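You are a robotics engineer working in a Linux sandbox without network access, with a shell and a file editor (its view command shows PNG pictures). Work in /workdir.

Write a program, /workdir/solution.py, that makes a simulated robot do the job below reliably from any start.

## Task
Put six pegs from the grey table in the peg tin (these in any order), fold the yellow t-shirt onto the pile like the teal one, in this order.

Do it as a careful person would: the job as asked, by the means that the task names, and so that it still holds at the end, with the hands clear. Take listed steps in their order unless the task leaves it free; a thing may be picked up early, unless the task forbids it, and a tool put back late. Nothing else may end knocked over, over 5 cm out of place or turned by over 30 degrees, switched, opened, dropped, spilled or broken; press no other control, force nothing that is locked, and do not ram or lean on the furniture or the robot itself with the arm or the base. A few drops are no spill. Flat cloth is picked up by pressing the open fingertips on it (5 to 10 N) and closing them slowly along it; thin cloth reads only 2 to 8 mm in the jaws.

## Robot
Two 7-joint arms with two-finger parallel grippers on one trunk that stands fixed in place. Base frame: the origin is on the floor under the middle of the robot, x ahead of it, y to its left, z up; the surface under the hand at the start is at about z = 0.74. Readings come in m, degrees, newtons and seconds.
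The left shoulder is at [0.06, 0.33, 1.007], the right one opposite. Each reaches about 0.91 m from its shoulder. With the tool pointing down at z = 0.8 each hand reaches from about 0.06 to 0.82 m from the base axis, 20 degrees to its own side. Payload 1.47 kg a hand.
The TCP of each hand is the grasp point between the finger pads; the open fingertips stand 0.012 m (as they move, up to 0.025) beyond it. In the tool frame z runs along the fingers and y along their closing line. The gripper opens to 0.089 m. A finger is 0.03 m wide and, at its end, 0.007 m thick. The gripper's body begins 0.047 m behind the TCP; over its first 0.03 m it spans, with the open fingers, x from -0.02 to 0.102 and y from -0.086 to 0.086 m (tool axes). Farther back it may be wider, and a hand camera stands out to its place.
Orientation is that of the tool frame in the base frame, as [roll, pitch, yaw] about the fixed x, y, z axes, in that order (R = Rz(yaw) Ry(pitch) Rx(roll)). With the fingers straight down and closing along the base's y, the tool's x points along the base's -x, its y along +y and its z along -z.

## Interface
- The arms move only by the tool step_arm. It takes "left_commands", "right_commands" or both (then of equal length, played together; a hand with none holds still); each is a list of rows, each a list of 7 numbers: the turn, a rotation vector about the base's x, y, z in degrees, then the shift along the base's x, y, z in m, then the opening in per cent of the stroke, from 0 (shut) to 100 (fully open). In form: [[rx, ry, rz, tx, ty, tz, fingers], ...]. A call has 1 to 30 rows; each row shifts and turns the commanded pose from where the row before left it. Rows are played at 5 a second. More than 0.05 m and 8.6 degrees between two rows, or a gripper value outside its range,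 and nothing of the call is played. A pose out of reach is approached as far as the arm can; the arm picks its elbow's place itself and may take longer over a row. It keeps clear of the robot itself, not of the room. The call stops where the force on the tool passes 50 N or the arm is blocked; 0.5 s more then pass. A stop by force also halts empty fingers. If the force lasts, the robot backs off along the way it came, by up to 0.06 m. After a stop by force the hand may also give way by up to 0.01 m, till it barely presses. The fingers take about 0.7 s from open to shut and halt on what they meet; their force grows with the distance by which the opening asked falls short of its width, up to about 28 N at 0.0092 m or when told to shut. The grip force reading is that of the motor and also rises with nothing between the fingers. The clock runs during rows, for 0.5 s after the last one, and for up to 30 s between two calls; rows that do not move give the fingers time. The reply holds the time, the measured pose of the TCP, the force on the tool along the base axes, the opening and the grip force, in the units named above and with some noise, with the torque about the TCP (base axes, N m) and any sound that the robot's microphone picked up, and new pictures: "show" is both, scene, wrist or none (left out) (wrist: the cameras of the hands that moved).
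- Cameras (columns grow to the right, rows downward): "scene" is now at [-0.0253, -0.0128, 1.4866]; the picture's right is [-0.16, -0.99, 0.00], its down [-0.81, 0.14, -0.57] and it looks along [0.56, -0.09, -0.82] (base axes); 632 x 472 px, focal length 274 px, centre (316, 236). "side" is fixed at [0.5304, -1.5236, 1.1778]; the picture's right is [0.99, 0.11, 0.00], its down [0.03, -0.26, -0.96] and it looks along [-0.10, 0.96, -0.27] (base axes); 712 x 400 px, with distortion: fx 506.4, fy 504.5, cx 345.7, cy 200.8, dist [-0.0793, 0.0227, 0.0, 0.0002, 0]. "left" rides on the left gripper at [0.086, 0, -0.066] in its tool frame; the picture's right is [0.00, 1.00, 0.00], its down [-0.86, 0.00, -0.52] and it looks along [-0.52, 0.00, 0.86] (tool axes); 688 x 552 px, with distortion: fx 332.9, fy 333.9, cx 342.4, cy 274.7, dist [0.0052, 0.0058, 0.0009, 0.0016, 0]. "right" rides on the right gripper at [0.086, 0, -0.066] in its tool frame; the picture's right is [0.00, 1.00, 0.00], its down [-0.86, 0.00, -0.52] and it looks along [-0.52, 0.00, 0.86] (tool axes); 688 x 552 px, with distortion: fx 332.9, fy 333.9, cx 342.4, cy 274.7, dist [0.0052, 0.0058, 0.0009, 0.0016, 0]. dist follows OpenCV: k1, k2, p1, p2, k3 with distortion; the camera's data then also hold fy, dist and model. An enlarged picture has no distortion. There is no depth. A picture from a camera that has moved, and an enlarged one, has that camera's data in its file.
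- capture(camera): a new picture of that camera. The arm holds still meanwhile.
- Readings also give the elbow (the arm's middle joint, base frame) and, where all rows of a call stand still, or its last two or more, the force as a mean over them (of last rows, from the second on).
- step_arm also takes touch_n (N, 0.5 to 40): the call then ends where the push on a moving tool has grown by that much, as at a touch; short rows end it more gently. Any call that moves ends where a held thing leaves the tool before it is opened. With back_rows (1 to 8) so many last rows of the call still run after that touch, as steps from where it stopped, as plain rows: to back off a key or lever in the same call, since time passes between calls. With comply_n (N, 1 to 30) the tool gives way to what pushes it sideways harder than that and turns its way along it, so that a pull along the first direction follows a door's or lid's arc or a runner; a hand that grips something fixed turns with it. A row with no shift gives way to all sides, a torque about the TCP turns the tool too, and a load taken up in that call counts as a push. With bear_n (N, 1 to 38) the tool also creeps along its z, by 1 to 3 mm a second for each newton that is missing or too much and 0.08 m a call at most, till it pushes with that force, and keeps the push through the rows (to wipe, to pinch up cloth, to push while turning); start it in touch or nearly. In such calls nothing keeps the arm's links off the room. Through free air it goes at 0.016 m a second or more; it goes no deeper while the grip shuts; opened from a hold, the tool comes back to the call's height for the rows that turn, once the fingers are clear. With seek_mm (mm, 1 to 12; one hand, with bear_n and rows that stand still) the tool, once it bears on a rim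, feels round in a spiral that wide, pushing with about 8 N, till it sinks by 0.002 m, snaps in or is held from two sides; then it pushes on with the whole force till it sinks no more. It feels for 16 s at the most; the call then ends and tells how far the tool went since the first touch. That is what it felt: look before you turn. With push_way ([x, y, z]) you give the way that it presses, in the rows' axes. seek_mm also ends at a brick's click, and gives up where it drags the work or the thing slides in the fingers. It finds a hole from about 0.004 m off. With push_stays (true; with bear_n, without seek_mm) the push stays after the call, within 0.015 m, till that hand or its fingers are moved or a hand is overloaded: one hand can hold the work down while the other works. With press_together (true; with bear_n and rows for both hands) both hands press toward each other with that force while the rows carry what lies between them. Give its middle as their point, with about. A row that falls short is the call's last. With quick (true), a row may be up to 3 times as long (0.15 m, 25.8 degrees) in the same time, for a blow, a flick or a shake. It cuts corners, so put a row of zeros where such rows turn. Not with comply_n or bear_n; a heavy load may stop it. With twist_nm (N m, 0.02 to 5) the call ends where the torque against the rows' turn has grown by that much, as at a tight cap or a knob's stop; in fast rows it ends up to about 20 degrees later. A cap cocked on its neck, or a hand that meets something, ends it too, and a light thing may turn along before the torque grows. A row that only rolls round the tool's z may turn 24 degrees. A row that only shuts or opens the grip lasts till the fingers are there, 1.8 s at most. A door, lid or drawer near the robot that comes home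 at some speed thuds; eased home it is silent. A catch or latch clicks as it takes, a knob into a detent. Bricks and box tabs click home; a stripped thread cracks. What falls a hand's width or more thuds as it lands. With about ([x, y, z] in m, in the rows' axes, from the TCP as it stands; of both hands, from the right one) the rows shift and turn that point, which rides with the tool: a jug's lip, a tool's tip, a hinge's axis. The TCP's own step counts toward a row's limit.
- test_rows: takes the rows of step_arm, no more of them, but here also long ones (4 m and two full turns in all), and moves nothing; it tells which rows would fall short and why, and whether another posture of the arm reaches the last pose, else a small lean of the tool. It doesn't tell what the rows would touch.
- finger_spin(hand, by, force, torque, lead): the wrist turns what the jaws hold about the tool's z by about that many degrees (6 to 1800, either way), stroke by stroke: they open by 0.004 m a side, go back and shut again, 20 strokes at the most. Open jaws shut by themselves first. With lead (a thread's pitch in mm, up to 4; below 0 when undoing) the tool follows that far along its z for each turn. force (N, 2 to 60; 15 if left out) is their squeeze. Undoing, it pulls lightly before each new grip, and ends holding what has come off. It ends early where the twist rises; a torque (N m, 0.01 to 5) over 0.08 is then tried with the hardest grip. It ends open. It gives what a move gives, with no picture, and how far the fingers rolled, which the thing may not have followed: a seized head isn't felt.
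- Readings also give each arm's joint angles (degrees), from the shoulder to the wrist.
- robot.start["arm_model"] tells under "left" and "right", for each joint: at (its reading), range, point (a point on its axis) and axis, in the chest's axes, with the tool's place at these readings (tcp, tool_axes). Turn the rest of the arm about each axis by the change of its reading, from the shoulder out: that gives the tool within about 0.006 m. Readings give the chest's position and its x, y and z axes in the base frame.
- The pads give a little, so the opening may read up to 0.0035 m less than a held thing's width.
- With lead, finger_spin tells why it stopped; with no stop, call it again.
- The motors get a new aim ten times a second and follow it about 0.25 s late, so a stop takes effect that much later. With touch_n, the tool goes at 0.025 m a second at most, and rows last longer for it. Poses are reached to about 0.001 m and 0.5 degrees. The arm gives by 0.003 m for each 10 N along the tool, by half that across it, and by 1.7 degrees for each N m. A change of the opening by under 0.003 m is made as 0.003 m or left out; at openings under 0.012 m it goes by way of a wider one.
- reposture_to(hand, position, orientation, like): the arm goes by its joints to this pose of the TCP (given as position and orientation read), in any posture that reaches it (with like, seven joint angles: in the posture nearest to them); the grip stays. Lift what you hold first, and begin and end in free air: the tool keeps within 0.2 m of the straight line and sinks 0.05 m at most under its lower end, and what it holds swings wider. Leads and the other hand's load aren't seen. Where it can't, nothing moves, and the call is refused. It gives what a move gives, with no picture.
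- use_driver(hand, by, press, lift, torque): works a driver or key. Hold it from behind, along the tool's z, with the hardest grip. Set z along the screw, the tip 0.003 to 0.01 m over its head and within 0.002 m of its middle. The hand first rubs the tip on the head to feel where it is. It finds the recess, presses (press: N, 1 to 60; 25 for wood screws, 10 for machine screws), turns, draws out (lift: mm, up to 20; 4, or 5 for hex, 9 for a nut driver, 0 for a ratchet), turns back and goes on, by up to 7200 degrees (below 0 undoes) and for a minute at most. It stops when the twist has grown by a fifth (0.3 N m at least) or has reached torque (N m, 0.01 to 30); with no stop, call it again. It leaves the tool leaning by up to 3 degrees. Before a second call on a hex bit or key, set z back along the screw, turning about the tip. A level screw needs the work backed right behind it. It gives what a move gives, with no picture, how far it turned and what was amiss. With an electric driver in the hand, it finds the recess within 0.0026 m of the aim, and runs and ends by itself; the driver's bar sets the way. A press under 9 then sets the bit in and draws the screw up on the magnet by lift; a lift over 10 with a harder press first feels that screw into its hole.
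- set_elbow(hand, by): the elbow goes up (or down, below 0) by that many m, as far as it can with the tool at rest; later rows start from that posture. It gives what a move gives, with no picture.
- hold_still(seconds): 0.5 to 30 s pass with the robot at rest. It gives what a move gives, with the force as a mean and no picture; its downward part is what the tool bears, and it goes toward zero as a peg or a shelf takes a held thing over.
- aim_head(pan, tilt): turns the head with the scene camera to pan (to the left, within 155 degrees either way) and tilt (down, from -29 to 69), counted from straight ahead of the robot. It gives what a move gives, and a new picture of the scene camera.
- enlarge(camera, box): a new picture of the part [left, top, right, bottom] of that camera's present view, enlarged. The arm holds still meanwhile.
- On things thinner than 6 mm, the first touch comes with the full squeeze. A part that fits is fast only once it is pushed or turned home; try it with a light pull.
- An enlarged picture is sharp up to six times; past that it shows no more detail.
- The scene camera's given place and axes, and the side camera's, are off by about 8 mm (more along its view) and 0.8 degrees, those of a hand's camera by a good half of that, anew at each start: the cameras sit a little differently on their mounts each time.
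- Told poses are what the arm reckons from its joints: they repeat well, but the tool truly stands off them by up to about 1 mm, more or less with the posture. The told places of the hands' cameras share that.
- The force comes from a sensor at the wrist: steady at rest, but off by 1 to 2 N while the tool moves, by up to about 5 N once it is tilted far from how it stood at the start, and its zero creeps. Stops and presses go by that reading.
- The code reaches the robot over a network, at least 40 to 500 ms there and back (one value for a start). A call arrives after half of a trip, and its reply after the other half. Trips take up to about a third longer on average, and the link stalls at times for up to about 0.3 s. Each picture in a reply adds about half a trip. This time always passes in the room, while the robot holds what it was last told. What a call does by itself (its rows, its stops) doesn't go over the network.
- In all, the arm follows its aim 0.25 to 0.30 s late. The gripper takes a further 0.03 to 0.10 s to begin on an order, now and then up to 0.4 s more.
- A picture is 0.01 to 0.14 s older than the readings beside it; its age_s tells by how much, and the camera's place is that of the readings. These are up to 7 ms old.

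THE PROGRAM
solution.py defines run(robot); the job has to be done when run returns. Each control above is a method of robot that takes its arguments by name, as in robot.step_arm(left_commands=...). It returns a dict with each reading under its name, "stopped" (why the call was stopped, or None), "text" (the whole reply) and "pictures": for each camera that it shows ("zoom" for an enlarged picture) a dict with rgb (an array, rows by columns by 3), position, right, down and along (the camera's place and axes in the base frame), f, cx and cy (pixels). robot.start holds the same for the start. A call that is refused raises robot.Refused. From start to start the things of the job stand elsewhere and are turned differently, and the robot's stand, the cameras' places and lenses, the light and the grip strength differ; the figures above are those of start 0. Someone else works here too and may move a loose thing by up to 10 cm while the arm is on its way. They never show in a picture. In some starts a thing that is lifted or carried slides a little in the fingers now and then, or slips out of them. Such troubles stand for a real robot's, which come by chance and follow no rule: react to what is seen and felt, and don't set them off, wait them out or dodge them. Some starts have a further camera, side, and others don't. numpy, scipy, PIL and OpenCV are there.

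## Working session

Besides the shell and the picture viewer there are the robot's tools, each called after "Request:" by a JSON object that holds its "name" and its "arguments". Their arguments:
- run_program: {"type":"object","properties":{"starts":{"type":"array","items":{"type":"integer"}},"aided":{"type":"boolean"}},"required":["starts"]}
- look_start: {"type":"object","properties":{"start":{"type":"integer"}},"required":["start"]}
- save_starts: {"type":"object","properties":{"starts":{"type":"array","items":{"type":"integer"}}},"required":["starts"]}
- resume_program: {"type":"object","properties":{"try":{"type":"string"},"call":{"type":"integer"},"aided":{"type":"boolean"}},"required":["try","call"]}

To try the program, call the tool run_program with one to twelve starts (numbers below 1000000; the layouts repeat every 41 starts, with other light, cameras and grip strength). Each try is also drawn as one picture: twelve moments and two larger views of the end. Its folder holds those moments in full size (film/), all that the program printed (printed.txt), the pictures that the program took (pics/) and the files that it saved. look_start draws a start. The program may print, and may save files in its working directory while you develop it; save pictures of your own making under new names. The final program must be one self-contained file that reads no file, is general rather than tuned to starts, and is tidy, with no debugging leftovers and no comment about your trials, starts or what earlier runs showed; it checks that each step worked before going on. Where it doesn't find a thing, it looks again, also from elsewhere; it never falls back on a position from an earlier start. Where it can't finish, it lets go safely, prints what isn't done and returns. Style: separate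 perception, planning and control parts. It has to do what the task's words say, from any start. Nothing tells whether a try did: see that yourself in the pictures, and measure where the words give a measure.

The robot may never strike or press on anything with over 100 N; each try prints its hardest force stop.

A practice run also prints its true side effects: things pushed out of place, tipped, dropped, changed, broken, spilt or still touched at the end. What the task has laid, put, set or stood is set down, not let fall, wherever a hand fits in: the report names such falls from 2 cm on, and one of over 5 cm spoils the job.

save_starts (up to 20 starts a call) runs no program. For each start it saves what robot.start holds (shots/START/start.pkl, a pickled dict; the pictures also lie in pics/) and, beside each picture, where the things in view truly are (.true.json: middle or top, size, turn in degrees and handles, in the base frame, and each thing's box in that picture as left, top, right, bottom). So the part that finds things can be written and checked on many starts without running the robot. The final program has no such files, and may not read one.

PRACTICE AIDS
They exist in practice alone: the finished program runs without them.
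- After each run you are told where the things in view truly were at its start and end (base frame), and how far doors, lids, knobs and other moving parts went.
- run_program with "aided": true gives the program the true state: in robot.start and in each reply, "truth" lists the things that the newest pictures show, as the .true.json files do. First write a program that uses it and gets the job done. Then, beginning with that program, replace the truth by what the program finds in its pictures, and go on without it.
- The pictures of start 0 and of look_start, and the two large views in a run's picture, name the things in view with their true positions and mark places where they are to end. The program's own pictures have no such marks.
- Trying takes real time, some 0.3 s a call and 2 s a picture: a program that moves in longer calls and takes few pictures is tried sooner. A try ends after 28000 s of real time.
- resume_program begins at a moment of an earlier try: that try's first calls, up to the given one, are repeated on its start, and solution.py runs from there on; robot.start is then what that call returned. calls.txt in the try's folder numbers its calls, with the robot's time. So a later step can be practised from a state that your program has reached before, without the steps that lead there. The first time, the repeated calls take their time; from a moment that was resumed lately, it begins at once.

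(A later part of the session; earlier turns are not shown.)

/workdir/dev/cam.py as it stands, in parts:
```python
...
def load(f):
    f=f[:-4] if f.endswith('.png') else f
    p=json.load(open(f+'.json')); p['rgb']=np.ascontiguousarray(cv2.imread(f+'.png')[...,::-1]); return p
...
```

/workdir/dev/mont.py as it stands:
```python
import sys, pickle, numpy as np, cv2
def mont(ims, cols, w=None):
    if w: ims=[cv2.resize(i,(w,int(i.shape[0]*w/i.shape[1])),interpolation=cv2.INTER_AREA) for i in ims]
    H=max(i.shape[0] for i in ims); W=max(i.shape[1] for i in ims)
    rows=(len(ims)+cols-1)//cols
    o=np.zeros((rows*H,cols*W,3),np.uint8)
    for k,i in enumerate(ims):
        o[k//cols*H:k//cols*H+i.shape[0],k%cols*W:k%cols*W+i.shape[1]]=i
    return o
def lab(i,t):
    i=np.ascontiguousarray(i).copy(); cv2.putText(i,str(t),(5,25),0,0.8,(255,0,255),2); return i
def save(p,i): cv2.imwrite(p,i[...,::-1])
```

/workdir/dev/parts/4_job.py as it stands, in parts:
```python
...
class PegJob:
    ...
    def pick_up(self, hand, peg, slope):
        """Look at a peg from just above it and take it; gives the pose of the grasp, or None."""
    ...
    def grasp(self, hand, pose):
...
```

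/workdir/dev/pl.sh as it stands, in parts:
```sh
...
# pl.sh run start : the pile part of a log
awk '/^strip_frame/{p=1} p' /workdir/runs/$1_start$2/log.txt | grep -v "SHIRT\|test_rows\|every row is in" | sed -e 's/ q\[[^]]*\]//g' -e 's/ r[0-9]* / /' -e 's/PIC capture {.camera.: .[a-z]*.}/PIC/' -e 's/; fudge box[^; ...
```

```bash
cd /workdir; f() { sed -e 's/ r[0-9]* / /' -e 's/PIC capture {.camera.: .[a-z]*.}/PIC/' -e 's/; fudge box[^;]*//' | grep -v "SHIRT\|every row is in" | cut -c1-260; }; for s in 146 138 143; do echo "== $s"; grep -B6 -A4 "TEXT.*stopped" runs/012_start$s/log.txt | f; done; echo == 149; tail -8 runs/012_start149/log.txt | f
```

```text
== 146
pick_up [left,B(0.579,0.365 a132.9 0.098x0.015),20] -> P(0.575,0.346,0.007 y-48 l13,-15 o0.036)
  #46 t75  l11 P(0.887,0.391,0.088 y3 l30,1 o0.0156) F[-0.2,-0.3,-0.4] q[0,63,-9,52,13,36,-8]
  #48 PIC peg tin [0.881, 0.364, 0.744] -118.0; llow t-shirt [0.676, -0.055, 0.742] ; peg tin [0.881, 0.364, 0.765] -118.0
tin_is_at [B(0.881,0.367 a-28.1 0.148x0.160)] -> True
  #49 t78  l2 P(0.886,0.392,0.054 y3 l30,1 o0.0156) F[0.0,-0.2,0.5] q[0,66,-8,52,13,33,-8]
  #50 t80 ['touch_n'] l9 P(0.886,0.391,0.019 y3 l30,1 o0.0156) F[0.0,-0.2,0.0] q[0,70,-8,51,13,30,-8]
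   TEXT stopped in row 9 (left hand): the force on the tool changed by as much as was asked; the commanded pose now lies on the row's line, as far along as the tool got
  #51 t81  l2 P(0.886,0.391,0.019 y3 l30,1 o0.0224) F[-0.1,-0.2,0.1] q[0,70,-8,51,13,30,-8]
  #52 t82  l3 P(0.886,0.391,0.100 y3 l30,1 o0.0224) F[0.1,-0.3,0.2] q[0,62,-9,52,12,37,-7]
set_down [left,P(0.887,0.392,0.013 y3 l30,1 o0.022),0.04] -> True
  #53 t86  l13 P(0.679,0.332,0.109 y81 l4,25 o0.0364) F[0.0,0.2,0.3] q[42,42,-44,90,3,55,86]
--
pick_up [left,B(0.685,0.372 a80.7 0.098x0.015),25] -> P(0.678,0.361,0.008 y81 l4,25 o0.036)
  #59 t96  l14 P(0.888,0.355,0.088 y3 l30,1 o0.0156) F[0.1,-0.2,-0.2] q[2,63,-7,52,8,36,-2]
  #61 PIC peg tin [0.881, 0.364, 0.744] -118.0; llow t-shirt [0.676, -0.055, 0.742] ; peg tin [0.881, 0.364, 0.765] -118.0
tin_is_at [B(0.881,0.367 a-28.1 0.148x0.160)] -> True
  #62 t98  l2 P(0.888,0.356,0.054 y2 l30,1 o0.0156) F[0.1,-0.6,0.2] q[2,65,-6,53,8,32,-3]
  #63 t101 ['touch_n'] l9 P(0.888,0.355,0.014 y2 l30,1 o0.0156) F[0.0,-0.3,0.6] q[1,70,-6,50,8,30,-3]
   TEXT stopped in row 9 (left hand): the force on the tool changed by as much as was asked; the commanded pose now lies on the row's line, as far along as the tool got
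  #64 t102  l2 P(0.888,0.355,0.014 y2 l30,1 o0.0224) F[0.2,-0.3,0.1] q[1,70,-6,50,8,30,-3]
  #65 t104  l3 P(0.888,0.356,0.100 y2 l30,1 o0.0224) F[0.1,0.0,0.3] q[2,61,-6,52,7,37,-2]
set_down [left,P(0.888,0.356,0.013 y3 l30,1 o0.022),0.04] -> True
  #66 t107  l16 P(0.506,0.279,0.111 y-94 l-2,-20 o0.0364) F[0.6,-0.3,-0.1] q[-24,6,21,128,23,52,-111]
--
pick_up [left,B(0.504,0.247 a86.0 0.098x0.015),20] -> P(0.497,0.227,0.007 y-94 l-1,-20 o0.036)
  #72 t117  l16 P(0.888,0.368,0.089 y3 l30,1 o0.0156) F[0.1,-0.3,0.1] q[2,62,-8,53,11,35,-5]
  #74 PIC peg tin [0.881, 0.364, 0.744] -118.0; llow t-shirt [0.676, -0.055, 0.742] ; peg tin [0.881, 0.364, 0.765] -118.0
tin_is_at [B(0.881,0.367 a-28.1 0.148x0.160)] -> True
  #75 t119  l2 P(0.888,0.368,0.053 y3 l30,2 o0.0156) F[-0.1,-0.2,0.1] q[2,66,-8,52,11,32,-5]
  #76 t121 ['touch_n'] l9 P(0.888,0.368,0.028 y3 l30,1 o0.0156) F[-0.1,-0.1,0.7] q[1,68,-8,52,11,30,-5]
   TEXT stopped in row 8 (left hand): the force on the tool changed by as much as was asked; the commanded pose now lies on the row's line, as far along as the tool got
  #77 t122  l2 P(0.887,0.368,0.028 y3 l30,1 o0.0224) F[-0.1,-0.3,-0.1] q[1,68,-8,52,11,30,-5]
  #78 t124  l3 P(0.888,0.368,0.099 y3 l30,2 o0.0224) F[0.0,-0.3,0.1] q[2,62,-8,52,10,37,-4]
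set_down [left,P(0.888,0.368,0.013 y3 l30,1 o0.022),0.04] -> True
  #79 t128  l18 P(0.554,-0.251,0.096 y9 l39,6 o0.0364) F[0.0,0.0,-0.5] q[80,63,-39,61,-4,49,75]
--
pick_up [left,B(0.616,-0.241 a-170.8 0.098x0.015),25] -> P(0.593,-0.255,0.011 y10 l39,7 o0.036)
  #85 t140  l19 P(0.887,0.381,0.087 y3 l29,1 o0.0156) F[0.0,-0.4,-0.1] q[-2,63,-2,51,4,36,-2]
  #87 PIC peg tin [0.881, 0.364, 0.744] -118.0; llow t-shirt [0.676, -0.055, 0.742] ; peg tin [0.881, 0.364, 0.765] -118.0
tin_is_at [B(0.881,0.367 a-28.1 0.148x0.160)] -> True
  #88 t142  l2 P(0.888,0.379,0.053 y2 l30,1 o0.0156) F[0.0,-0.2,-0.2] q[-3,65,-2,52,4,32,-3]
  #89 t144 ['touch_n'] l8 P(0.887,0.380,0.030 y2 l30,1 o0.0156) F[0.1,-0.4,0.0] q[-3,68,-2,52,4,30,-3]
   TEXT stopped in row 7 (left hand): the force on the tool changed by as much as was asked; the commanded pose now lies on the row's line, as far along as the tool got
  #90 t145  l2 P(0.887,0.380,0.030 y2 l30,1 o0.0224) F[0.1,-0.2,0.1] q[-3,68,-2,52,4,30,-3]
  #91 t146  l3 P(0.887,0.379,0.099 y2 l30,1 o0.0224) F[0.2,-0.2,-0.2] q[-2,61,-2,52,4,36,-3]
set_down [left,P(0.887,0.380,0.013 y3 l30,1 o0.022),0.04] -> True
  #92 t151  l17 P(0.300,0.551,0.281 y-60 l0,0 o0.0224) F[0.1,0.2,-0.1] q[-25,-31,-14,132,-7,78,-95]
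--
grasp [right,P(0.554,-0.631,0.003 y-105 l-0,-0 o0.036)] -> True
pick_up [right,B(0.565,-0.619 a76.6 0.098x0.015),0] -> P(0.554,-0.631,0.003 y-105 l-0,-0 o0.036)
place_between_hands [F(0.451,-0.041 a0.4),{left:25,right:0},[[B(0.881,0.367 a-28.1 0.148x0.160),0.05],[B(0.732,-0.466 a1.3 0.214x0.177),0.042],[B(0.495,-0.639 a120.2 0.098x0.015),0.015]]] -> B(0.520,0.195 a-16.4 0.098x0.015)
  #99 t168  r22 P(0.519,0.195,0.053 y-16 l0,0 o0.0156) F[0.0,0.0,-0.3] q[35,60,29,54,-27,71,76]
  #100 t168  r2 P(0.519,0.194,0.016 y-17 l-0,-0 o0.0156) F[0.1,0.3,0.3] q[35,63,28,55,-27,67,76]
  #101 t170 ['touch_n'] r3 P(0.519,0.195,0.003 y-16 l-0,0 o0.0156) F[0.2,0.2,0.0] q[35,64,28,55,-28,66,76]
   TEXT stopped in row 3 (right hand): the force on the tool changed by as much as was asked; the commanded pose now lies on the row's line, as far along as the tool got
  #102 t171  r2 P(0.520,0.195,0.003 y-16 l-0,0 o0.0224) F[0.2,0.4,0.0] q[35,65,28,55,-28,66,76]
  #103 t173  r4 P(0.518,0.195,0.100 y-16 l-0,0 o0.0224) F[0.0,0.5,0.0] q[36,58,28,50,-24,77,74]
set_down [right,P(0.520,0.195,0.003 y-16 l0,-0 o0.036),0.015] -> True
  #104 t177  r20 P(0.300,-0.551,0.279 y60 l0,-0 o0.0224) F[0.1,0.6,0.2] q[-18,-32,-19,132,-10,79,-92]
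--
pick_up [left,B(0.520,0.195 a-16.4 0.098x0.015),25] -> P(0.525,0.195,0.008 y-16 l24,-7 o0.036)
  #111 t190  l13 P(0.889,0.356,0.088 y3 l30,1 o0.0156) F[-0.1,0.0,0.0] q[-11,64,19,51,-24,38,11]
  #113 PIC peg tin [0.881, 0.364, 0.744] -118.0; llow t-shirt [0.676, -0.055, 0.742] ; peg tin [0.881, 0.364, 0.765] -118.0
tin_is_at [B(0.881,0.367 a-28.1 0.148x0.160)] -> True
  #114 t192  l2 P(0.888,0.356,0.053 y3 l30,2 o0.0156) F[0.0,0.0,0.3] q[-10,67,17,52,-25,34,12]
  #115 t194 ['touch_n'] l8 P(0.889,0.356,0.029 y3 l30,1 o0.0156) F[0.0,0.0,0.3] q[-10,70,17,50,-25,33,12]
   TEXT stopped in row 7 (left hand): the force on the tool changed by as much as was asked; the commanded pose now lies on the row's line, as far along as the tool got
  #116 t195  l2 P(0.888,0.356,0.030 y3 l30,1 o0.0224) F[-0.1,-0.1,0.1] q[-10,69,17,51,-25,32,12]
  #117 t197  l3 P(0.889,0.355,0.100 y3 l30,1 o0.0224) F[-0.1,0.0,0.3] q[-11,63,18,51,-23,38,11]
set_down [left,P(0.888,0.356,0.013 y3 l30,1 o0.022),0.04] -> True
  #118 t201  l17 P(0.300,0.550,0.280 y-60 l0,0 o0.0224) F[0.0,0.1,0.1] q[-57,-31,11,132,6,78,-108]
--
  #142 t245  l1 P(0.888,0.367,0.220 y2 l34,2 o0.0156) F[0.0,0.1,0.1] q[-160,-63,124,48,59,54,-20]
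  #143 t247  l3 P(0.889,0.367,0.091 y3 l30,1 o0.0156) F[0.2,-0.2,0.2] q[-162,-72,129,49,60,47,-21]
  #145 PIC peg tin [0.881, 0.364, 0.744] -118.0; llow t-shirt [0.676, -0.055, 0.742] ; peg tin [0.881, 0.364, 0.765] -118.0
tin_is_at [B(0.881,0.367 a-28.1 0.148x0.160)] -> True
  #146 t249  l2 P(0.887,0.367,0.054 y3 l30,1 o0.0156) F[0.2,-0.1,0.6] q[-162,-75,130,49,62,44,-22]
  #147 t251 ['touch_n'] l9 P(0.888,0.368,0.029 y3 l30,1 o0.0156) F[0.1,-0.1,0.2] q[-162,-78,131,47,63,42,-22]
   TEXT stopped in row 7 (left hand): the force on the tool changed by as much as was asked; the commanded pose now lies on the row's line, as far along as the tool got
  #148 t253  l2 P(0.887,0.368,0.028 y3 l30,1 o0.0224) F[0.0,0.0,0.2] q[-162,-78,131,48,63,42,-23]
  #149 t254  l4 P(0.888,0.367,0.100 y3 l30,1 o0.0224) F[0.2,-0.4,-0.3] q[-161,-72,128,48,61,49,-21]
set_down [left,P(0.888,0.368,0.013 y3 l30,1 o0.022),0.04] -> True
  #150 t258  l17 P(0.300,0.550,0.280 y-60 l-0,-0 o0.0224) F[0.5,0.1,0.0] q[-84,-36,31,131,18,82,-121]
--
find_packet [B(0.532,-0.245 a1.9 0.500x0.500)] -> B(0.532,-0.244 a2.8 0.232x0.187)
plan_push [B(0.532,-0.245 a1.9 0.215x0.177),arr(205, 2),arr(205,),1.271,True] -> Push(c[0.5146, -0.1564] s[0.0433, -0.2157] f-89 l20,0 o0.089)
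  #245 t450  r15 P(0.513,-0.078,0.101 y-89 l0,-20 o0.0888) F[0.4,1.0,0.9] q[9,29,33,100,-32,73,144]
  #246 t455  r22 P(0.562,-0.349,0.008 y-88 l1,-19 o0.0916) F[-1.4,10.0,17.4] q[-16,27,22,119,-44,45,126]
  #247 t457  r4 P(0.552,-0.324,0.075 y-89 l-0,-21 o0.0888) F[0.3,0.5,0.3] q[-15,19,26,118,-35,55,122]
   TEXT stopped in row 4 (right hand): the held thing left the tool; the commanded pose is now the measured one
  #248 t462  r22 P(0.299,-0.551,0.280 y60 l-0,0 o0.0888) F[0.9,0.7,0.3] q[-16,-32,-21,132,-11,80,-91]
  #249 t463 REPOSTURE right [-40, -30, -2, 132, -1, 78, -102] None
  #250 t464  r1 P(0.300,-0.550,0.281 y60 l-0,-0 o0.0888) F[0.5,0.0,0.6] q[-40,-30,-2,132,-1,78,-101]
END
== 138
pick_up [left,B(0.493,0.396 a128.7 0.098x0.015),0] -> P(0.489,0.396,0.003 y-51 l0,-0 o0.036)
  #58 t92  l12 P(0.705,0.507,0.082 y17 l-0,-0 o0.0152) F[0.1,0.1,-0.1] q[-35,52,32,67,-27,69,14]
  #60 PIC peg tin [0.696, 0.529, 0.744] -55.0; llow t-shirt [0.626, 0.095, 0.742] ; peg tin [0.696, 0.529, 0.765] -55.0
tin_is_at [B(0.698,0.531 a33.7 0.150x0.160)] -> True
  #61 t94  l2 P(0.705,0.508,0.047 y18 l0,0 o0.0152) F[0.4,0.0,0.1] q[-34,54,31,69,-28,64,16]
  #62 t97 ['touch_n'] l9 P(0.705,0.508,0.006 y18 l0,0 o0.0152) F[0.4,0.0,0.3] q[-34,57,29,70,-28,60,16]
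   TEXT stopped in row 9 (left hand): the force on the tool changed by as much as was asked; the commanded pose now lies on the row's line, as far along as the tool got
  #63 t98  l2 P(0.705,0.507,0.006 y17 l0,-0 o0.0224) F[0.0,0.1,0.4] q[-34,57,30,70,-28,60,16]
  #64 t100  l3 P(0.706,0.509,0.100 y17 l0,0 o0.0224) F[0.1,0.0,0.4] q[-34,50,31,66,-25,70,14]
set_down [left,P(0.705,0.508,0.007 y17 l0,0 o0.022),0.04] -> True
  #65 t102  l8 P(0.544,0.316,0.112 y-10 l0,0 o0.0364) F[0.1,-0.1,0.1] q[-45,13,49,122,-13,50,2]
--
pick_up [left,B(0.544,0.317 a169.8 0.098x0.015),0] -> P(0.541,0.317,0.003 y-10 l0,-0 o0.036)
  #71 t110  l10 P(0.697,0.531,0.081 y17 l-0,0 o0.0152) F[0.5,0.2,0.4] q[-35,50,28,68,-24,67,11]
  #73 PIC peg tin [0.696, 0.529, 0.744] -55.0; llow t-shirt [0.626, 0.095, 0.742] ; peg tin [0.696, 0.529, 0.765] -55.0
tin_is_at [B(0.698,0.531 a33.7 0.150x0.160)] -> True
  #74 t112  l2 P(0.698,0.530,0.047 y18 l-0,-0 o0.0152) F[0.1,0.2,0.0] q[-36,53,29,69,-26,64,13]
  #75 t115 ['touch_n'] l8 P(0.697,0.532,0.012 y17 l-0,0 o0.0152) F[0.2,0.6,0.3] q[-35,56,28,70,-27,60,13]
   TEXT stopped in row 8 (left hand): the force on the tool changed by as much as was asked; the commanded pose now lies on the row's line, as far along as the tool got
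  #76 t116  l2 P(0.698,0.532,0.012 y17 l-0,0 o0.0224) F[0.2,0.1,0.2] q[-35,56,28,70,-27,61,13]
  #77 t117  l3 P(0.696,0.532,0.100 y17 l-0,0 o0.0224) F[0.1,0.5,-0.1] q[-35,49,29,67,-23,70,11]
set_down [left,P(0.698,0.531,0.007 y17 l0,0 o0.022),0.04] -> True
  #78 t122  l18 P(0.529,-0.149,0.112 y-4 l0,0 o0.0364) F[0.4,0.1,0.1] q[23,52,40,64,-32,74,57]
--
pick_up [left,B(0.529,-0.148 a176.2 0.098x0.015),0] -> P(0.527,-0.151,0.003 y-3 l0,-0 o0.036)
  #84 t133  l20 P(0.693,0.543,0.081 y17 l0,-0 o0.0152) F[0.2,-0.2,0.4] q[-37,50,30,68,-25,67,11]
  #86 PIC peg tin [0.696, 0.529, 0.744] -55.0; llow t-shirt [0.626, 0.095, 0.742] ; peg tin [0.696, 0.529, 0.765] -55.0
tin_is_at [B(0.698,0.531 a33.7 0.150x0.160)] -> True
  #87 t135  l2 P(0.694,0.542,0.047 y17 l-0,-0 o0.0152) F[-0.1,0.1,0.2] q[-36,53,29,69,-25,64,11]
  #88 t137 ['touch_n'] l9 P(0.694,0.542,0.020 y17 l-0,-0 o0.0152) F[-0.1,-0.3,0.8] q[-36,55,28,70,-26,61,11]
   TEXT stopped in row 8 (left hand): the force on the tool changed by as much as was asked; the commanded pose now lies on the row's line, as far along as the tool got
  #89 t139  l2 P(0.694,0.542,0.021 y17 l-0,-0 o0.0224) F[0.1,0.1,1.2] q[-36,55,28,70,-26,61,11]
  #90 t140  l3 P(0.694,0.542,0.099 y17 l-0,-0 o0.0224) F[0.2,-0.1,-0.4] q[-36,50,29,66,-23,70,10]
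set_down [left,P(0.694,0.542,0.007 y17 l0,0 o0.022),0.04] -> True
  #91 t143  l12 P(0.299,0.550,0.280 y-60 l0,0 o0.0224) F[0.4,0.0,-0.1] q[-68,-33,19,132,10,79,-113]
--
grasp [right,P(0.503,-0.344,0.003 y71 l0,0 o0.036)] -> True
pick_up [right,B(0.503,-0.340 a70.9 0.098x0.015),0] -> P(0.503,-0.344,0.003 y71 l0,0 o0.036)
place_between_hands [F(0.398,0.097 a-0.2),{left:0,right:0},[[B(0.698,0.531 a33.7 0.150x0.160),0.05],[B(0.693,-0.320 a30.4 0.215x0.178),0.042],[B(0.495,-0.476 a79.9 0.098x0.015),0.015]]] -> B(0.467,-0.138 a-49.0 0.098x0.015)
  #98 t157  r18 P(0.466,-0.138,0.052 y-49 l0,0 o0.0152) F[0.2,0.3,0.0] q[8,10,17,132,-5,38,78]
  #99 t158  r2 P(0.467,-0.137,0.018 y-49 l-0,-0 o0.0152) F[-0.2,0.2,0.0] q[10,15,16,133,-8,33,80]
  #100 t160 ['touch_n'] r4 P(0.467,-0.139,0.003 y-49 l-0,-0 o0.0152) F[-0.2,-0.2,0.7] q[8,18,17,133,-10,31,82]
   TEXT stopped in row 4 (right hand): the force on the tool changed by as much as was asked; the commanded pose now lies on the row's line, as far along as the tool got
  #101 t161  r2 P(0.467,-0.139,0.003 y-49 l-0,-0 o0.0224) F[-0.4,0.0,0.2] q[8,18,17,133,-10,31,82]
  #102 t162  r4 P(0.467,-0.139,0.101 y-49 l0,-0 o0.0224) F[-0.1,0.0,0.0] q[6,5,20,130,-2,46,76]
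set_down [right,P(0.467,-0.138,0.003 y-49 l0,-0 o0.036),0.015] -> True
  #103 t166  r16 P(0.300,-0.551,0.279 y60 l-0,0 o0.0224) F[-0.1,0.3,0.2] q[2,-37,-33,131,-20,82,-82]
--
  #115 t185  l1 P(0.702,0.520,0.221 y17 l2,1 o0.0152) F[-0.1,0.7,0.0] q[-167,-61,103,52,60,96,-20]
  #116 t187  l4 P(0.702,0.519,0.081 y17 l0,0 o0.0152) F[0.2,0.2,0.0] q[-162,-70,107,64,64,84,-24]
  #118 PIC peg tin [0.696, 0.529, 0.744] -55.0; llow t-shirt [0.626, 0.095, 0.742] ; peg tin [0.696, 0.529, 0.765] -55.0
tin_is_at [B(0.698,0.531 a33.7 0.150x0.160)] -> True
  #119 t189  l2 P(0.702,0.519,0.046 y17 l0,0 o0.0152) F[0.3,0.0,0.2] q[-162,-72,109,66,66,81,-25]
  #120 t191 ['touch_n'] l8 P(0.702,0.518,0.020 y18 l0,-0 o0.0152) F[0.3,-0.1,0.7] q[-161,-74,110,67,67,78,-26]
   TEXT stopped in row 7 (left hand): the force on the tool changed by as much as was asked; the commanded pose now lies on the row's line, as far along as the tool got
  #121 t192  l2 P(0.701,0.518,0.020 y18 l0,-0 o0.0224) F[0.2,0.3,0.1] q[-161,-74,110,67,67,78,-26]
  #122 t193  l3 P(0.702,0.518,0.100 y18 l0,-0 o0.0224) F[0.2,-0.2,-0.5] q[-162,-68,107,63,63,86,-24]
set_down [left,P(0.701,0.519,0.007 y17 l0,0 o0.022),0.04] -> True
  #123 t196  l12 P(0.299,0.551,0.279 y-60 l-0,0 o0.0224) F[0.2,0.1,-0.5] q[-103,-46,42,130,28,87,-132]
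--
pick_up [left,B(0.467,-0.138 a-49.0 0.098x0.015),0] -> P(0.468,-0.139,0.003 y-49 l0,-0 o0.036)
  #144 t237  l20 P(0.697,0.532,0.080 y18 l-0,-0 o0.0156) F[0.3,0.1,0.0] q[-35,50,29,68,-24,67,11]
  #146 PIC peg tin [0.696, 0.529, 0.744] -55.0; llow t-shirt [0.626, 0.095, 0.742] ; peg tin [0.696, 0.529, 0.765] -55.0
tin_is_at [B(0.698,0.531 a33.7 0.150x0.160)] -> True
  #147 t239  l2 P(0.698,0.531,0.046 y18 l-0,0 o0.0156) F[0.2,0.7,-0.4] q[-35,53,28,69,-24,64,12]
  #148 t241 ['touch_n'] l8 P(0.699,0.530,0.023 y17 l-0,0 o0.0156) F[0.0,0.1,0.6] q[-35,55,28,70,-26,61,13]
   TEXT stopped in row 7 (left hand): the force on the tool changed by as much as was asked; the commanded pose now lies on the row's line, as far along as the tool got
  #149 t243  l2 P(0.698,0.530,0.021 y18 l-0,0 o0.0224) F[0.4,0.1,0.2] q[-35,55,28,70,-26,61,13]
  #150 t245  l4 P(0.699,0.531,0.100 y17 l0,0 o0.0224) F[0.4,0.4,0.4] q[-35,50,29,66,-24,70,11]
set_down [left,P(0.698,0.531,0.007 y17 l0,0 o0.022),0.04] -> True
  #151 t248  l12 P(0.299,0.549,0.280 y-60 l0,-0 o0.0224) F[0.2,0.0,0.1] q[-68,-33,20,132,11,79,-114]
--
find_packet [B(0.625,-0.205 a33.9 0.500x0.500)] -> B(0.623,-0.207 a36.4 0.221x0.217)
plan_push [B(0.625,-0.205 a33.9 0.215x0.178),arr(155, 2),arr(155,),30.36,True] -> Push(c[0.5786, -0.129] s[0.0692, -0.1146] f-60 l20,0 o0.089)
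  #211 t374  r15 P(0.539,-0.060,0.103 y-60 l10,-17 o0.0888) F[-0.2,-0.6,-0.2] q[17,25,24,104,-34,61,117]
  #212 t377  r16 P(0.641,-0.228,0.004 y-60 l10,-17 o0.0904) F[-3.1,3.3,8.8] q[2,37,16,103,-44,44,107]
  #213 t379  r4 P(0.623,-0.206,0.054 y-60 l10,-17 o0.0888) F[0.0,-0.7,0.1] q[3,30,18,105,-39,49,106]
   TEXT stopped in row 3 (right hand): the held thing left the tool; the commanded pose is now the measured one
  #214 t383  r19 P(0.300,-0.550,0.281 y60 l-0,0 o0.0888) F[-0.2,0.3,0.1] q[-12,-33,-23,131,-12,80,-90]
  #215 t384 REPOSTURE right [-40, -30, -2, 132, -1, 78, -102] None
  #216 t385  r1 P(0.300,-0.550,0.280 y60 l0,-0 o0.0888) F[0.0,0.2,0.0] q[-40,-30,-2,132,-1,78,-102]
END
== 143
pick_up [left,B(0.581,0.512 a151.5 0.098x0.015),0] -> P(0.557,0.507,0.003 y-31 l0,-0 o0.036)
  #45 t76  l8 P(0.751,0.445,0.081 y7 l2,0 o0.0156) F[-0.3,0.0,-0.3] q[-11,54,3,56,-3,68,-1]
  #47 PIC peg tin [0.754, 0.421, 0.744] -96.0; llow t-shirt [0.676, 0.045, 0.742] ; peg tin [0.754, 0.421, 0.765] -96.0
tin_is_at [B(0.754,0.422 a-6.1 0.152x0.162)] -> True
  #48 t78  l2 P(0.751,0.445,0.047 y8 l0,-0 o0.0152) F[-0.1,-0.1,0.1] q[-11,58,3,54,-3,68,-1]
  #49 t81 ['touch_n'] l9 P(0.751,0.446,0.007 y8 l-0,-0 o0.0152) F[0.0,0.2,0.3] q[-11,62,3,54,-3,64,-1]
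   TEXT stopped in row 9 (left hand): the force on the tool changed by as much as was asked; the commanded pose now lies on the row's line, as far along as the tool got
  #50 t82  l2 P(0.751,0.446,0.007 y7 l-0,-0 o0.0221) F[-0.4,0.0,-0.2] q[-11,62,3,54,-3,64,-1]
  #51 t84  l3 P(0.750,0.445,0.098 y8 l2,0 o0.0221) F[-0.2,-0.3,-1.0] q[-11,53,3,55,-3,70,0]
set_down [left,P(0.751,0.445,0.007 y8 l0,0 o0.022),0.04] -> True
  #52 t86  l5 P(0.766,0.557,0.114 y26 l9,4 o0.0361) F[-0.2,-0.2,-0.5] q[-17,54,-1,53,0,63,9]
--
pick_up [left,B(0.552,-0.197 a-162.6 0.098x0.015),0] -> P(0.525,-0.191,0.003 y18 l0,0 o0.036)
  #74 t121  l18 P(0.754,0.423,0.081 y7 l0,0 o0.0152) F[-0.2,-0.2,-0.3] q[-10,57,5,51,-4,72,1]
  #76 PIC peg tin [0.754, 0.421, 0.744] -96.0; llow t-shirt [0.676, 0.045, 0.742] ; peg tin [0.754, 0.421, 0.765] -96.0
tin_is_at [B(0.754,0.422 a-6.1 0.152x0.162)] -> True
  #77 t124  l2 P(0.755,0.422,0.047 y7 l0,0 o0.0152) F[-0.1,0.0,0.0] q[-10,59,4,53,-4,68,2]
  #78 t126 ['touch_n'] l9 P(0.753,0.422,0.012 y8 l-0,-0 o0.0152) F[0.1,-0.1,0.2] q[-10,61,4,55,-4,64,2]
   TEXT stopped in row 9 (left hand): the force on the tool changed by as much as was asked; the commanded pose now lies on the row's line, as far along as the tool got
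  #79 t128  l2 P(0.754,0.422,0.012 y8 l-0,-0 o0.0221) F[-0.1,0.1,-0.1] q[-10,61,4,54,-4,64,2]
  #80 t129  l3 P(0.753,0.422,0.101 y8 l2,-0 o0.0221) F[-0.1,0.2,0.4] q[-10,52,4,56,-4,69,2]
set_down [left,P(0.754,0.422,0.007 y8 l0,0 o0.022),0.04] -> True
  #81 t133  l14 P(0.299,0.550,0.279 y-60 l0,0 o0.0221) F[-0.1,0.2,0.4] q[-32,-31,-9,132,-4,78,-98]
--
pick_up [left,B(0.534,-0.191 a-47.7 0.098x0.015),0] -> P(0.533,-0.190,0.003 y-48 l0,-0 o0.036)
  #102 t177  l19 P(0.752,0.435,0.081 y8 l0,-0 o0.0152) F[0.3,-0.1,0.1] q[-18,59,21,50,-19,74,6]
  #104 PIC peg tin [0.754, 0.421, 0.744] -96.0; llow t-shirt [0.676, 0.045, 0.742] ; peg tin [0.754, 0.421, 0.765] -96.0
tin_is_at [B(0.754,0.422 a-6.1 0.152x0.162)] -> True
  #105 t179  l2 P(0.753,0.433,0.047 y8 l0,-0 o0.0152) F[0.3,0.0,-0.1] q[-18,60,21,53,-19,70,6]
  #106 t181 ['touch_n'] l9 P(0.753,0.433,0.020 y8 l0,-0 o0.0152) F[0.2,0.0,0.5] q[-20,62,22,54,-21,67,8]
   TEXT stopped in row 8 (left hand): the force on the tool changed by as much as was asked; the commanded pose now lies on the row's line, as far along as the tool got
  #107 t183  l2 P(0.753,0.433,0.021 y8 l0,0 o0.0223) F[0.3,-0.3,1.6] q[-19,62,22,54,-22,67,8]
  #108 t184  l3 P(0.752,0.434,0.100 y8 l2,-0 o0.0221) F[0.2,-0.1,0.5] q[-20,55,23,55,-19,71,7]
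set_down [left,P(0.752,0.434,0.007 y8 l0,0 o0.022),0.04] -> True
  #109 t188  l14 P(0.300,0.549,0.279 y-60 l0,0 o0.0221) F[0.1,-0.2,0.1] q[-56,-31,11,133,6,78,-108]
--
grasp [right,P(0.614,-0.528,0.003 y-76 l0,-0 o0.036)] -> True
pick_up [right,B(0.643,-0.545 a104.9 0.098x0.015),0] -> P(0.614,-0.528,0.003 y-76 l0,-0 o0.036)
place_between_hands [F(0.464,0.044 a0.1),{left:0,right:0},[[B(0.754,0.422 a-6.1 0.152x0.162),0.05],[B(0.795,-0.355 a-18.4 0.216x0.181),0.042]]] -> B(0.534,-0.191 a-47.7 0.098x0.015)
  #116 t204  r11 P(0.535,-0.192,0.052 y-48 l0,-0 o0.0152) F[0.1,-0.3,0.4] q[-8,19,24,122,-12,42,72]
  #117 t206  r2 P(0.533,-0.190,0.018 y-47 l-0,-0 o0.0152) F[-0.3,-0.1,0.4] q[-6,23,23,123,-15,37,74]
  #118 t208 ['touch_n'] r4 P(0.534,-0.191,0.003 y-48 l-0,-0 o0.0152) F[0.2,-0.3,0.5] q[-5,25,22,122,-16,35,75]
   TEXT stopped in row 4 (right hand): the force on the tool changed by as much as was asked; the commanded pose now lies on the row's line, as far along as the tool got
  #119 t209  r2 P(0.534,-0.191,0.003 y-48 l-0,-0 o0.0223) F[0.2,-0.4,0.3] q[-5,25,22,122,-16,35,75]
  #120 t211  r4 P(0.534,-0.191,0.100 y-48 l-0,-0 o0.0223) F[-0.3,-0.2,0.4] q[-8,13,25,120,-8,48,70]
set_down [right,P(0.534,-0.191,0.003 y-48 l0,-0 o0.036),0.015] -> True
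  #121 t215  r16 P(0.300,-0.551,0.280 y60 l-0,-0 o0.0223) F[-0.3,0.0,0.2] q[-17,-32,-20,132,-11,79,-92]
--
  #131 t233  l1 P(0.756,0.410,0.220 y7 l8,1 o0.0156) F[-0.2,0.2,0.0] q[-159,-58,113,51,54,87,-18]
  #132 t234  l4 P(0.756,0.410,0.082 y8 l0,0 o0.0156) F[0.3,0.1,0.6] q[-163,-70,117,48,57,84,-17]
  #134 PIC peg tin [0.754, 0.421, 0.744] -96.0; llow t-shirt [0.676, 0.045, 0.742] ; peg tin [0.754, 0.421, 0.765] -96.0
tin_is_at [B(0.754,0.422 a-6.1 0.152x0.162)] -> True
  #135 t237  l2 P(0.755,0.410,0.047 y7 l0,0 o0.0156) F[0.3,0.2,0.8] q[-162,-72,118,51,58,81,-18]
  #136 t239 ['touch_n'] l9 P(0.755,0.410,0.020 y8 l-0,0 o0.0156) F[0.3,-0.2,0.4] q[-162,-74,121,52,57,77,-18]
   TEXT stopped in row 8 (left hand): the force on the tool changed by as much as was asked; the commanded pose now lies on the row's line, as far along as the tool got
  #137 t240  l2 P(0.755,0.410,0.020 y8 l-0,0 o0.0223) F[-0.1,0.1,-0.2] q[-162,-74,121,52,57,77,-18]
  #138 t242  l3 P(0.755,0.411,0.099 y8 l2,1 o0.0223) F[-0.2,0.6,-0.3] q[-161,-67,118,52,55,82,-18]
set_down [left,P(0.756,0.410,0.007 y8 l0,0 o0.022),0.04] -> True
  #139 t245  l14 P(0.299,0.548,0.281 y-60 l-0,-0 o0.0223) F[-0.1,0.3,0.0] q[-90,-39,35,131,21,84,-125]
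--
pick_up [left,B(0.612,0.420 a176.6 0.098x0.015),0] -> P(0.618,0.421,0.003 y-3 l0,-0 o0.036)
  #155 t267  l7 P(0.755,0.421,0.081 y7 l0,-0 o0.0152) F[-0.1,0.2,-0.3] q[-17,59,22,50,-19,74,7]
  #157 PIC peg tin [0.754, 0.421, 0.744] -96.0; llow t-shirt [0.676, 0.045, 0.742] ; peg tin [0.754, 0.421, 0.765] -96.0
tin_is_at [B(0.754,0.422 a-6.1 0.152x0.162)] -> True
  #158 t269  l2 P(0.754,0.422,0.047 y8 l-0,0 o0.0152) F[0.3,0.2,-0.1] q[-17,60,21,53,-19,70,8]
  #159 t271 ['touch_n'] l9 P(0.754,0.421,0.023 y8 l-0,0 o0.0152) F[0.1,0.5,0.7] q[-17,62,20,54,-20,67,8]
   TEXT stopped in row 8 (left hand): the force on the tool changed by as much as was asked; the commanded pose now lies on the row's line, as far along as the tool got
  #160 t273  l2 P(0.754,0.421,0.023 y7 l-0,-0 o0.0223) F[-0.2,0.1,0.2] q[-18,62,20,54,-19,67,7]
  #161 t274  l3 P(0.754,0.421,0.100 y8 l2,0 o0.0223) F[0.3,-0.2,0.7] q[-18,54,21,55,-18,71,8]
set_down [left,P(0.754,0.422,0.007 y8 l0,0 o0.022),0.04] -> True
  #162 t278  l14 P(0.300,0.551,0.280 y-60 l0,-0 o0.0223) F[0.4,0.2,0.1] q[-53,-30,8,132,4,78,-107]
--
find_packet [B(0.569,-0.264 a-15.5 0.500x0.500)] -> B(0.561,-0.260 a-15.4 0.230x0.207)
plan_push [B(0.557,-0.260 a-17.3 0.230x0.207),arr(194, 2),arr(194,),-18.37,True] -> Push(c[0.4567, -0.2189] s[0.2038, -0.0828] f-18 l20,0 o0.089)
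  #242 t468  r10 P(0.381,-0.194,0.102 y-18 l19,-6 o0.0888) F[0.3,0.2,0.2] q[21,-24,9,163,-23,29,67]
  #243 t472  r22 P(0.601,-0.274,0.006 y-18 l19,-6 o0.0913) F[-1.8,-0.2,3.8] q[-12,26,16,126,-51,17,68]
   TEXT stops so far: 1, the hardest at 50 N
   TEXT stopped in row 20 (right hand): the force on the tool passed its limit at 50 N (the readings are from after the stop); the commanded pose is now the measured one
  #244 t476  r15 P(0.300,-0.548,0.280 y60 l0,0 o0.0888) F[0.2,0.1,0.6] q[-28,-31,-12,132,-6,79,-97]
   TEXT stops so far: 1, the hardest at 50 N
END
== 149
  #223 t443  r4 P(0.721,-0.357,0.112 y90 l0,-0 o0.0888) F[-0.2,-0.7,0.3] q[-28,51,43,68,-34,73,-76]
  #224 t446  r13 P(0.690,-0.239,0.275 y8 l10,2 o0.0888) F[-0.2,-0.4,0.2] q[-19,28,38,76,-18,72,10]
  #226 PIC peg tin [0.767, 0.39, 0.744] -68.0; llow t-shirt [0.68, -0.035, 0.748] ; teal t-shirt [0.69, -0.233, 0.771] -87.0; blue t-shirt [0.705, -0.235, 0.75] -88.0
find_pile [B(0.680,-0.240 a0.7 0.550x0.550)] -> B(0.690,-0.232 a3.6 0.213x0.177)
plan_push [B(0.690,-0.232 a3.6 0.213x0.177),arr(182, 2),arr(182,),0.2122,False,B(0.669,-0.034 a-0.8 0.450x0.180)] -> None
  #227 t452  r14 P(0.301,-0.551,0.280 y60 l0,0 o0.0888) F[-0.4,-0.3,0.5] q[-49,-30,5,132,3,78,-106]
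END
```

```bash
cd /workdir; f() { sed -e 's/ r[0-9]* / /' -e 's/PIC capture {.camera.: .[a-z]*.}/PIC/' -e 's/; fudge box[^;]*//' | grep -v "SHIRT\|every row is in" | cut -c1-200; }; grep -n "^pick_up\|^loose\|^search\|^grasp" runs/012_start160/log.txt | tail -24 | f; echo; for s in 135 143 145 146 149 160 161 131 138 144 151 163; do echo $s $(grep -c REPOSTURE runs/012_start$s/log.txt) $(grep -c REFUSED runs/012_start$s/log.txt) $(grep -c "out of reach" runs/012_start$s/log.txt) $(grep -c "^grasp.*False" runs/012_start$s/log.txt) $(grep -c "^pick_up.*None" runs/012_start$s/log.txt) $(grep -c "^find_\(shirt\|pile\|tin\|packet\).*None" runs/012_start$s/log.txt); done
```

```text
69:pick_up [left,B(0.757,0.395 a85.7 0.098x0.015),40] -> P(0.773,0.382,0.011 y87 l2,40 o0.036)
82:pick_up [left,B(0.864,0.413 a71.6 0.098x0.015),40] -> None
89:grasp [left,P(0.663,0.273,0.011 y-7 l40,-5 o0.036)] -> True
90:pick_up [left,B(0.642,0.290 a173.7 0.098x0.015),40] -> P(0.663,0.273,0.011 y-7 l40,-5 o0.036)
106:grasp [left,P(0.413,-0.316,0.011 y-110 l-14,-37 o0.036)] -> True
107:pick_up [left,B(0.403,-0.283 a69.3 0.098x0.015),40] -> P(0.413,-0.316,0.011 y-110 l-14,-37 o0.036)
126:grasp [left,P(0.510,-0.344,0.011 y-97 l-5,-40 o0.036)] -> True
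127:pick_up [left,B(0.497,-0.300 a83.0 0.098x0.015),40] -> P(0.510,-0.344,0.011 y-97 l-5,-40 o0.036)
140:pick_up [left,B(0.473,-0.427 a90.8 0.098x0.015),40] -> None
149:loose_pegs [] -> [B(0.864,0.413 a71.6 0.098x0.015),B(0.473,-0.427 a90.8 0.098x0.015)]
153:pick_up [left,B(0.864,0.413 a71.6 0.098x0.015),40] -> None
157:pick_up [left,B(0.473,-0.427 a90.8 0.098x0.015),40] -> None
168:loose_pegs [] -> [B(0.864,0.412 a72.1 0.098x0.015),B(0.473,-0.427 a90.8 0.098x0.015)]
172:pick_up [left,B(0.864,0.412 a72.1 0.098x0.015),40] -> None
176:pick_up [left,B(0.473,-0.427 a90.8 0.098x0.015),40] -> None
187:loose_pegs [] -> [B(0.864,0.412 a72.1 0.098x0.015),B(0.473,-0.427 a90.8 0.098x0.015)]
191:pick_up [left,B(0.864,0.412 a72.1 0.098x0.015),40] -> None
195:pick_up [left,B(0.473,-0.427 a90.8 0.098x0.015),40] -> None
206:loose_pegs [] -> [B(0.864,0.412 a72.3 0.098x0.015),B(0.473,-0.427 a90.8 0.098x0.015)]
210:pick_up [left,B(0.864,0.412 a72.3 0.098x0.015),40] -> None
214:pick_up [left,B(0.473,-0.427 a90.8 0.098x0.015),40] -> None
225:loose_pegs [] -> [B(0.864,0.412 a71.9 0.098x0.015),B(0.473,-0.427 a90.8 0.098x0.015)]
229:pick_up [left,B(0.864,0.412 a71.9 0.098x0.015),40] -> None
233:pick_up [left,B(0.473,-0.427 a90.8 0.098x0.015),40] -> None

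135 6 0 0 0 0 2
143 4 1 0 0 0 1
145 8 2 7 0 0 1
146 6 1 0 0 5 2
149 6 0 0 1 1 2
160 7 0 0 0 12 2
161 6 0 0 0 0 2
131 6 0 0 0 0 2
138 8 1 2 0 0 1
144 5 0 0 0 0 1
151 7 0 0 0 0 2
163 6 0 0 0 0 1
```

```bash
cd /workdir; grep -h REFUSED runs/012_start*/log.txt | cut -c1-330 | sort | uniq -c; for s in 145 138; do grep -B1 "out of reach" runs/012_start$s/log.txt | grep -v "^--" | sed -e 's/ F\[[^]]*\]//g' | cut -c1-170; done; python3 - <<'E'
import pickle,glob
d=pickle.load(open(sorted(glob.glob('/workdir/shots/*/start.pkl'))[0],'rb'))
for j in d['arm_model']['left']['joints'] if 'joints' in d['arm_model']['left'] else d['arm_model']['left'].items(): print(j)
E
```

```text
      5   REFUSED reposture_to it found no way there; nothing moved
  #150 t242 r476  r22 P(0.482,0.215,0.053 y51 l13,16 o0.0273) q[-93,-49,136,92,51,37,-29]
   TEXT right hand out of reach, approached as far as the arm can: row 1 (row 1: the arm would meet the other arm; short by 0.038 m and 0.0 degrees)
  #151 t243 r477  r4 P(0.482,0.215,0.055 y51 l13,16 o0.0273) q[-93,-49,136,92,51,37,-29]
   TEXT right hand out of reach, approached as far as the arm can: row 1 (row 1: the arm would meet the other arm; short by 0.04 m and 0.0 degrees)
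  #158 t257 r497  l18 P(0.855,0.038,0.096 y-10 l37,-6 o0.0356) q[-148,-65,159,54,16,28,8] r18 P(0.494,0.030,0.112 y2 l0,0 o0.0359) q[-5,34,53,101,-31,60,58]
   TEXT right hand out of reach, approached as far as the arm can: row 17 (row 17: the arm would meet the other arm; short by 0.02 m and 0.0 degrees)
  #159 t258 r498  r3 P(0.493,0.030,0.118 y2 l0,0 o0.0359) q[-5,34,54,101,-30,61,58]
   TEXT right hand out of reach, approached as far as the arm can: row 1 (row 1: the arm would meet the other arm; short by 0.03 m and 0.0 degrees)
  #161 t258 r499  r3 P(0.493,0.030,0.118 y2 l0,0 o0.0359) q[-5,34,54,101,-30,61,58]
   TEXT right hand out of reach, approached as far as the arm can: row 1 (row 1: the arm would meet the other arm; short by 0.034 m and 0.0 degrees)
  #171 t281 r661  r18 P(0.494,0.023,0.068 y2 l-0,-0 o0.0267) q[-3,38,50,103,-34,56,60]
   TEXT right hand out of reach, approached as far as the arm can: row 1 (row 1: the arm would meet the other arm; short by 0.021 m and 0.0 degrees)
  #172 t282 r662  r4 P(0.494,0.023,0.068 y2 l-0,-0 o0.0267) q[-3,38,50,103,-34,56,60]
   TEXT right hand out of reach, approached as far as the arm can: row 1 (row 1: the arm would meet the other arm; short by 0.038 m and 0.0 degrees)
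  #167 t274 r589  r21 P(0.433,0.213,0.072 y54 l11,16 o0.0264) q[24,38,36,101,-40,32,27]
   TEXT right hand out of reach, approached as far as the arm can: row 1 (row 1: the arm would meet the other arm; short by 0.02 m and 0.0 degrees)
  #168 t274 r591  r4 P(0.432,0.214,0.072 y54 l11,16 o0.0264) q[24,38,36,101,-40,32,27]
   TEXT right hand out of reach, approached as far as the arm can: row 1 (row 1: the arm would meet the other arm; short by 0.037 m and 0.0 degrees)
('at', [39.06, -16.64, -14.79, 122.93, -4.43, 73.21, -153.81])
('range', [[-175.0, 175.0], [-116.0, 118.0], [-175.0, 175.0], [-3.0, 181.0], [-175.0, 175.0], [-95.0, 178.0], [-175.0, 175.0]])
('point', [[0.06, 0.33, 0.0], [0.06, 0.33, 0.0], [-0.0051, 0.3829, 0.2807], [0.0411, 0.3626, 0.2953], [0.3581, 0.2137, 0.2705], [0.3581, 0.2137, 0.2705], [0.4264, 0.1803, 0.1735]])
('axis', [[0.0, 0.0, -1.0], [0.6301, 0.7765, 0.0], [0.2223, -0.1804, -0.9581], [0.4193, 0.9049, -0.0731], [-0.8597, 0.4216, 0.2884], [0.4406, 0.8977, 0.0009], [-0.0009, -0.0006, 1.0]])
('slides', [False, False, False, False, False, False, False])
('tcp', [0.4266, 0.1804, 0.0237])
('tool_axes', [[-1.0, -0.0009, -0.0009], [-0.0009, 1.0, 0.0006], [0.0009, 0.0006, -1.0]])
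```

```bash
cd /workdir/dev; python3 - <<'E'
import glob,cv2,sys
from mont import *
fs=sorted(glob.glob('/workdir/runs/012_start*/pics/000_side.png')) or sorted(glob.glob('/workdir/pics/*side*.png'))
print(len(fs))
ims=[cv2.imread(f)[...,::-1] for f in fs[:4]]
if not ims: ims=[cv2.imread('/workdir/start0/pics/000_side.png')[...,::-1]]
ims+=[cv2.imread(f)[...,::-1] for f in [sorted(glob.glob('/workdir/runs/012_start143/film/*'))[-1], sorted(glob.glob('/workdir/runs/012_start144/film/*'))[-1]]]
save('m0.png',mont(ims,3,520))
E
```

```text
12
```

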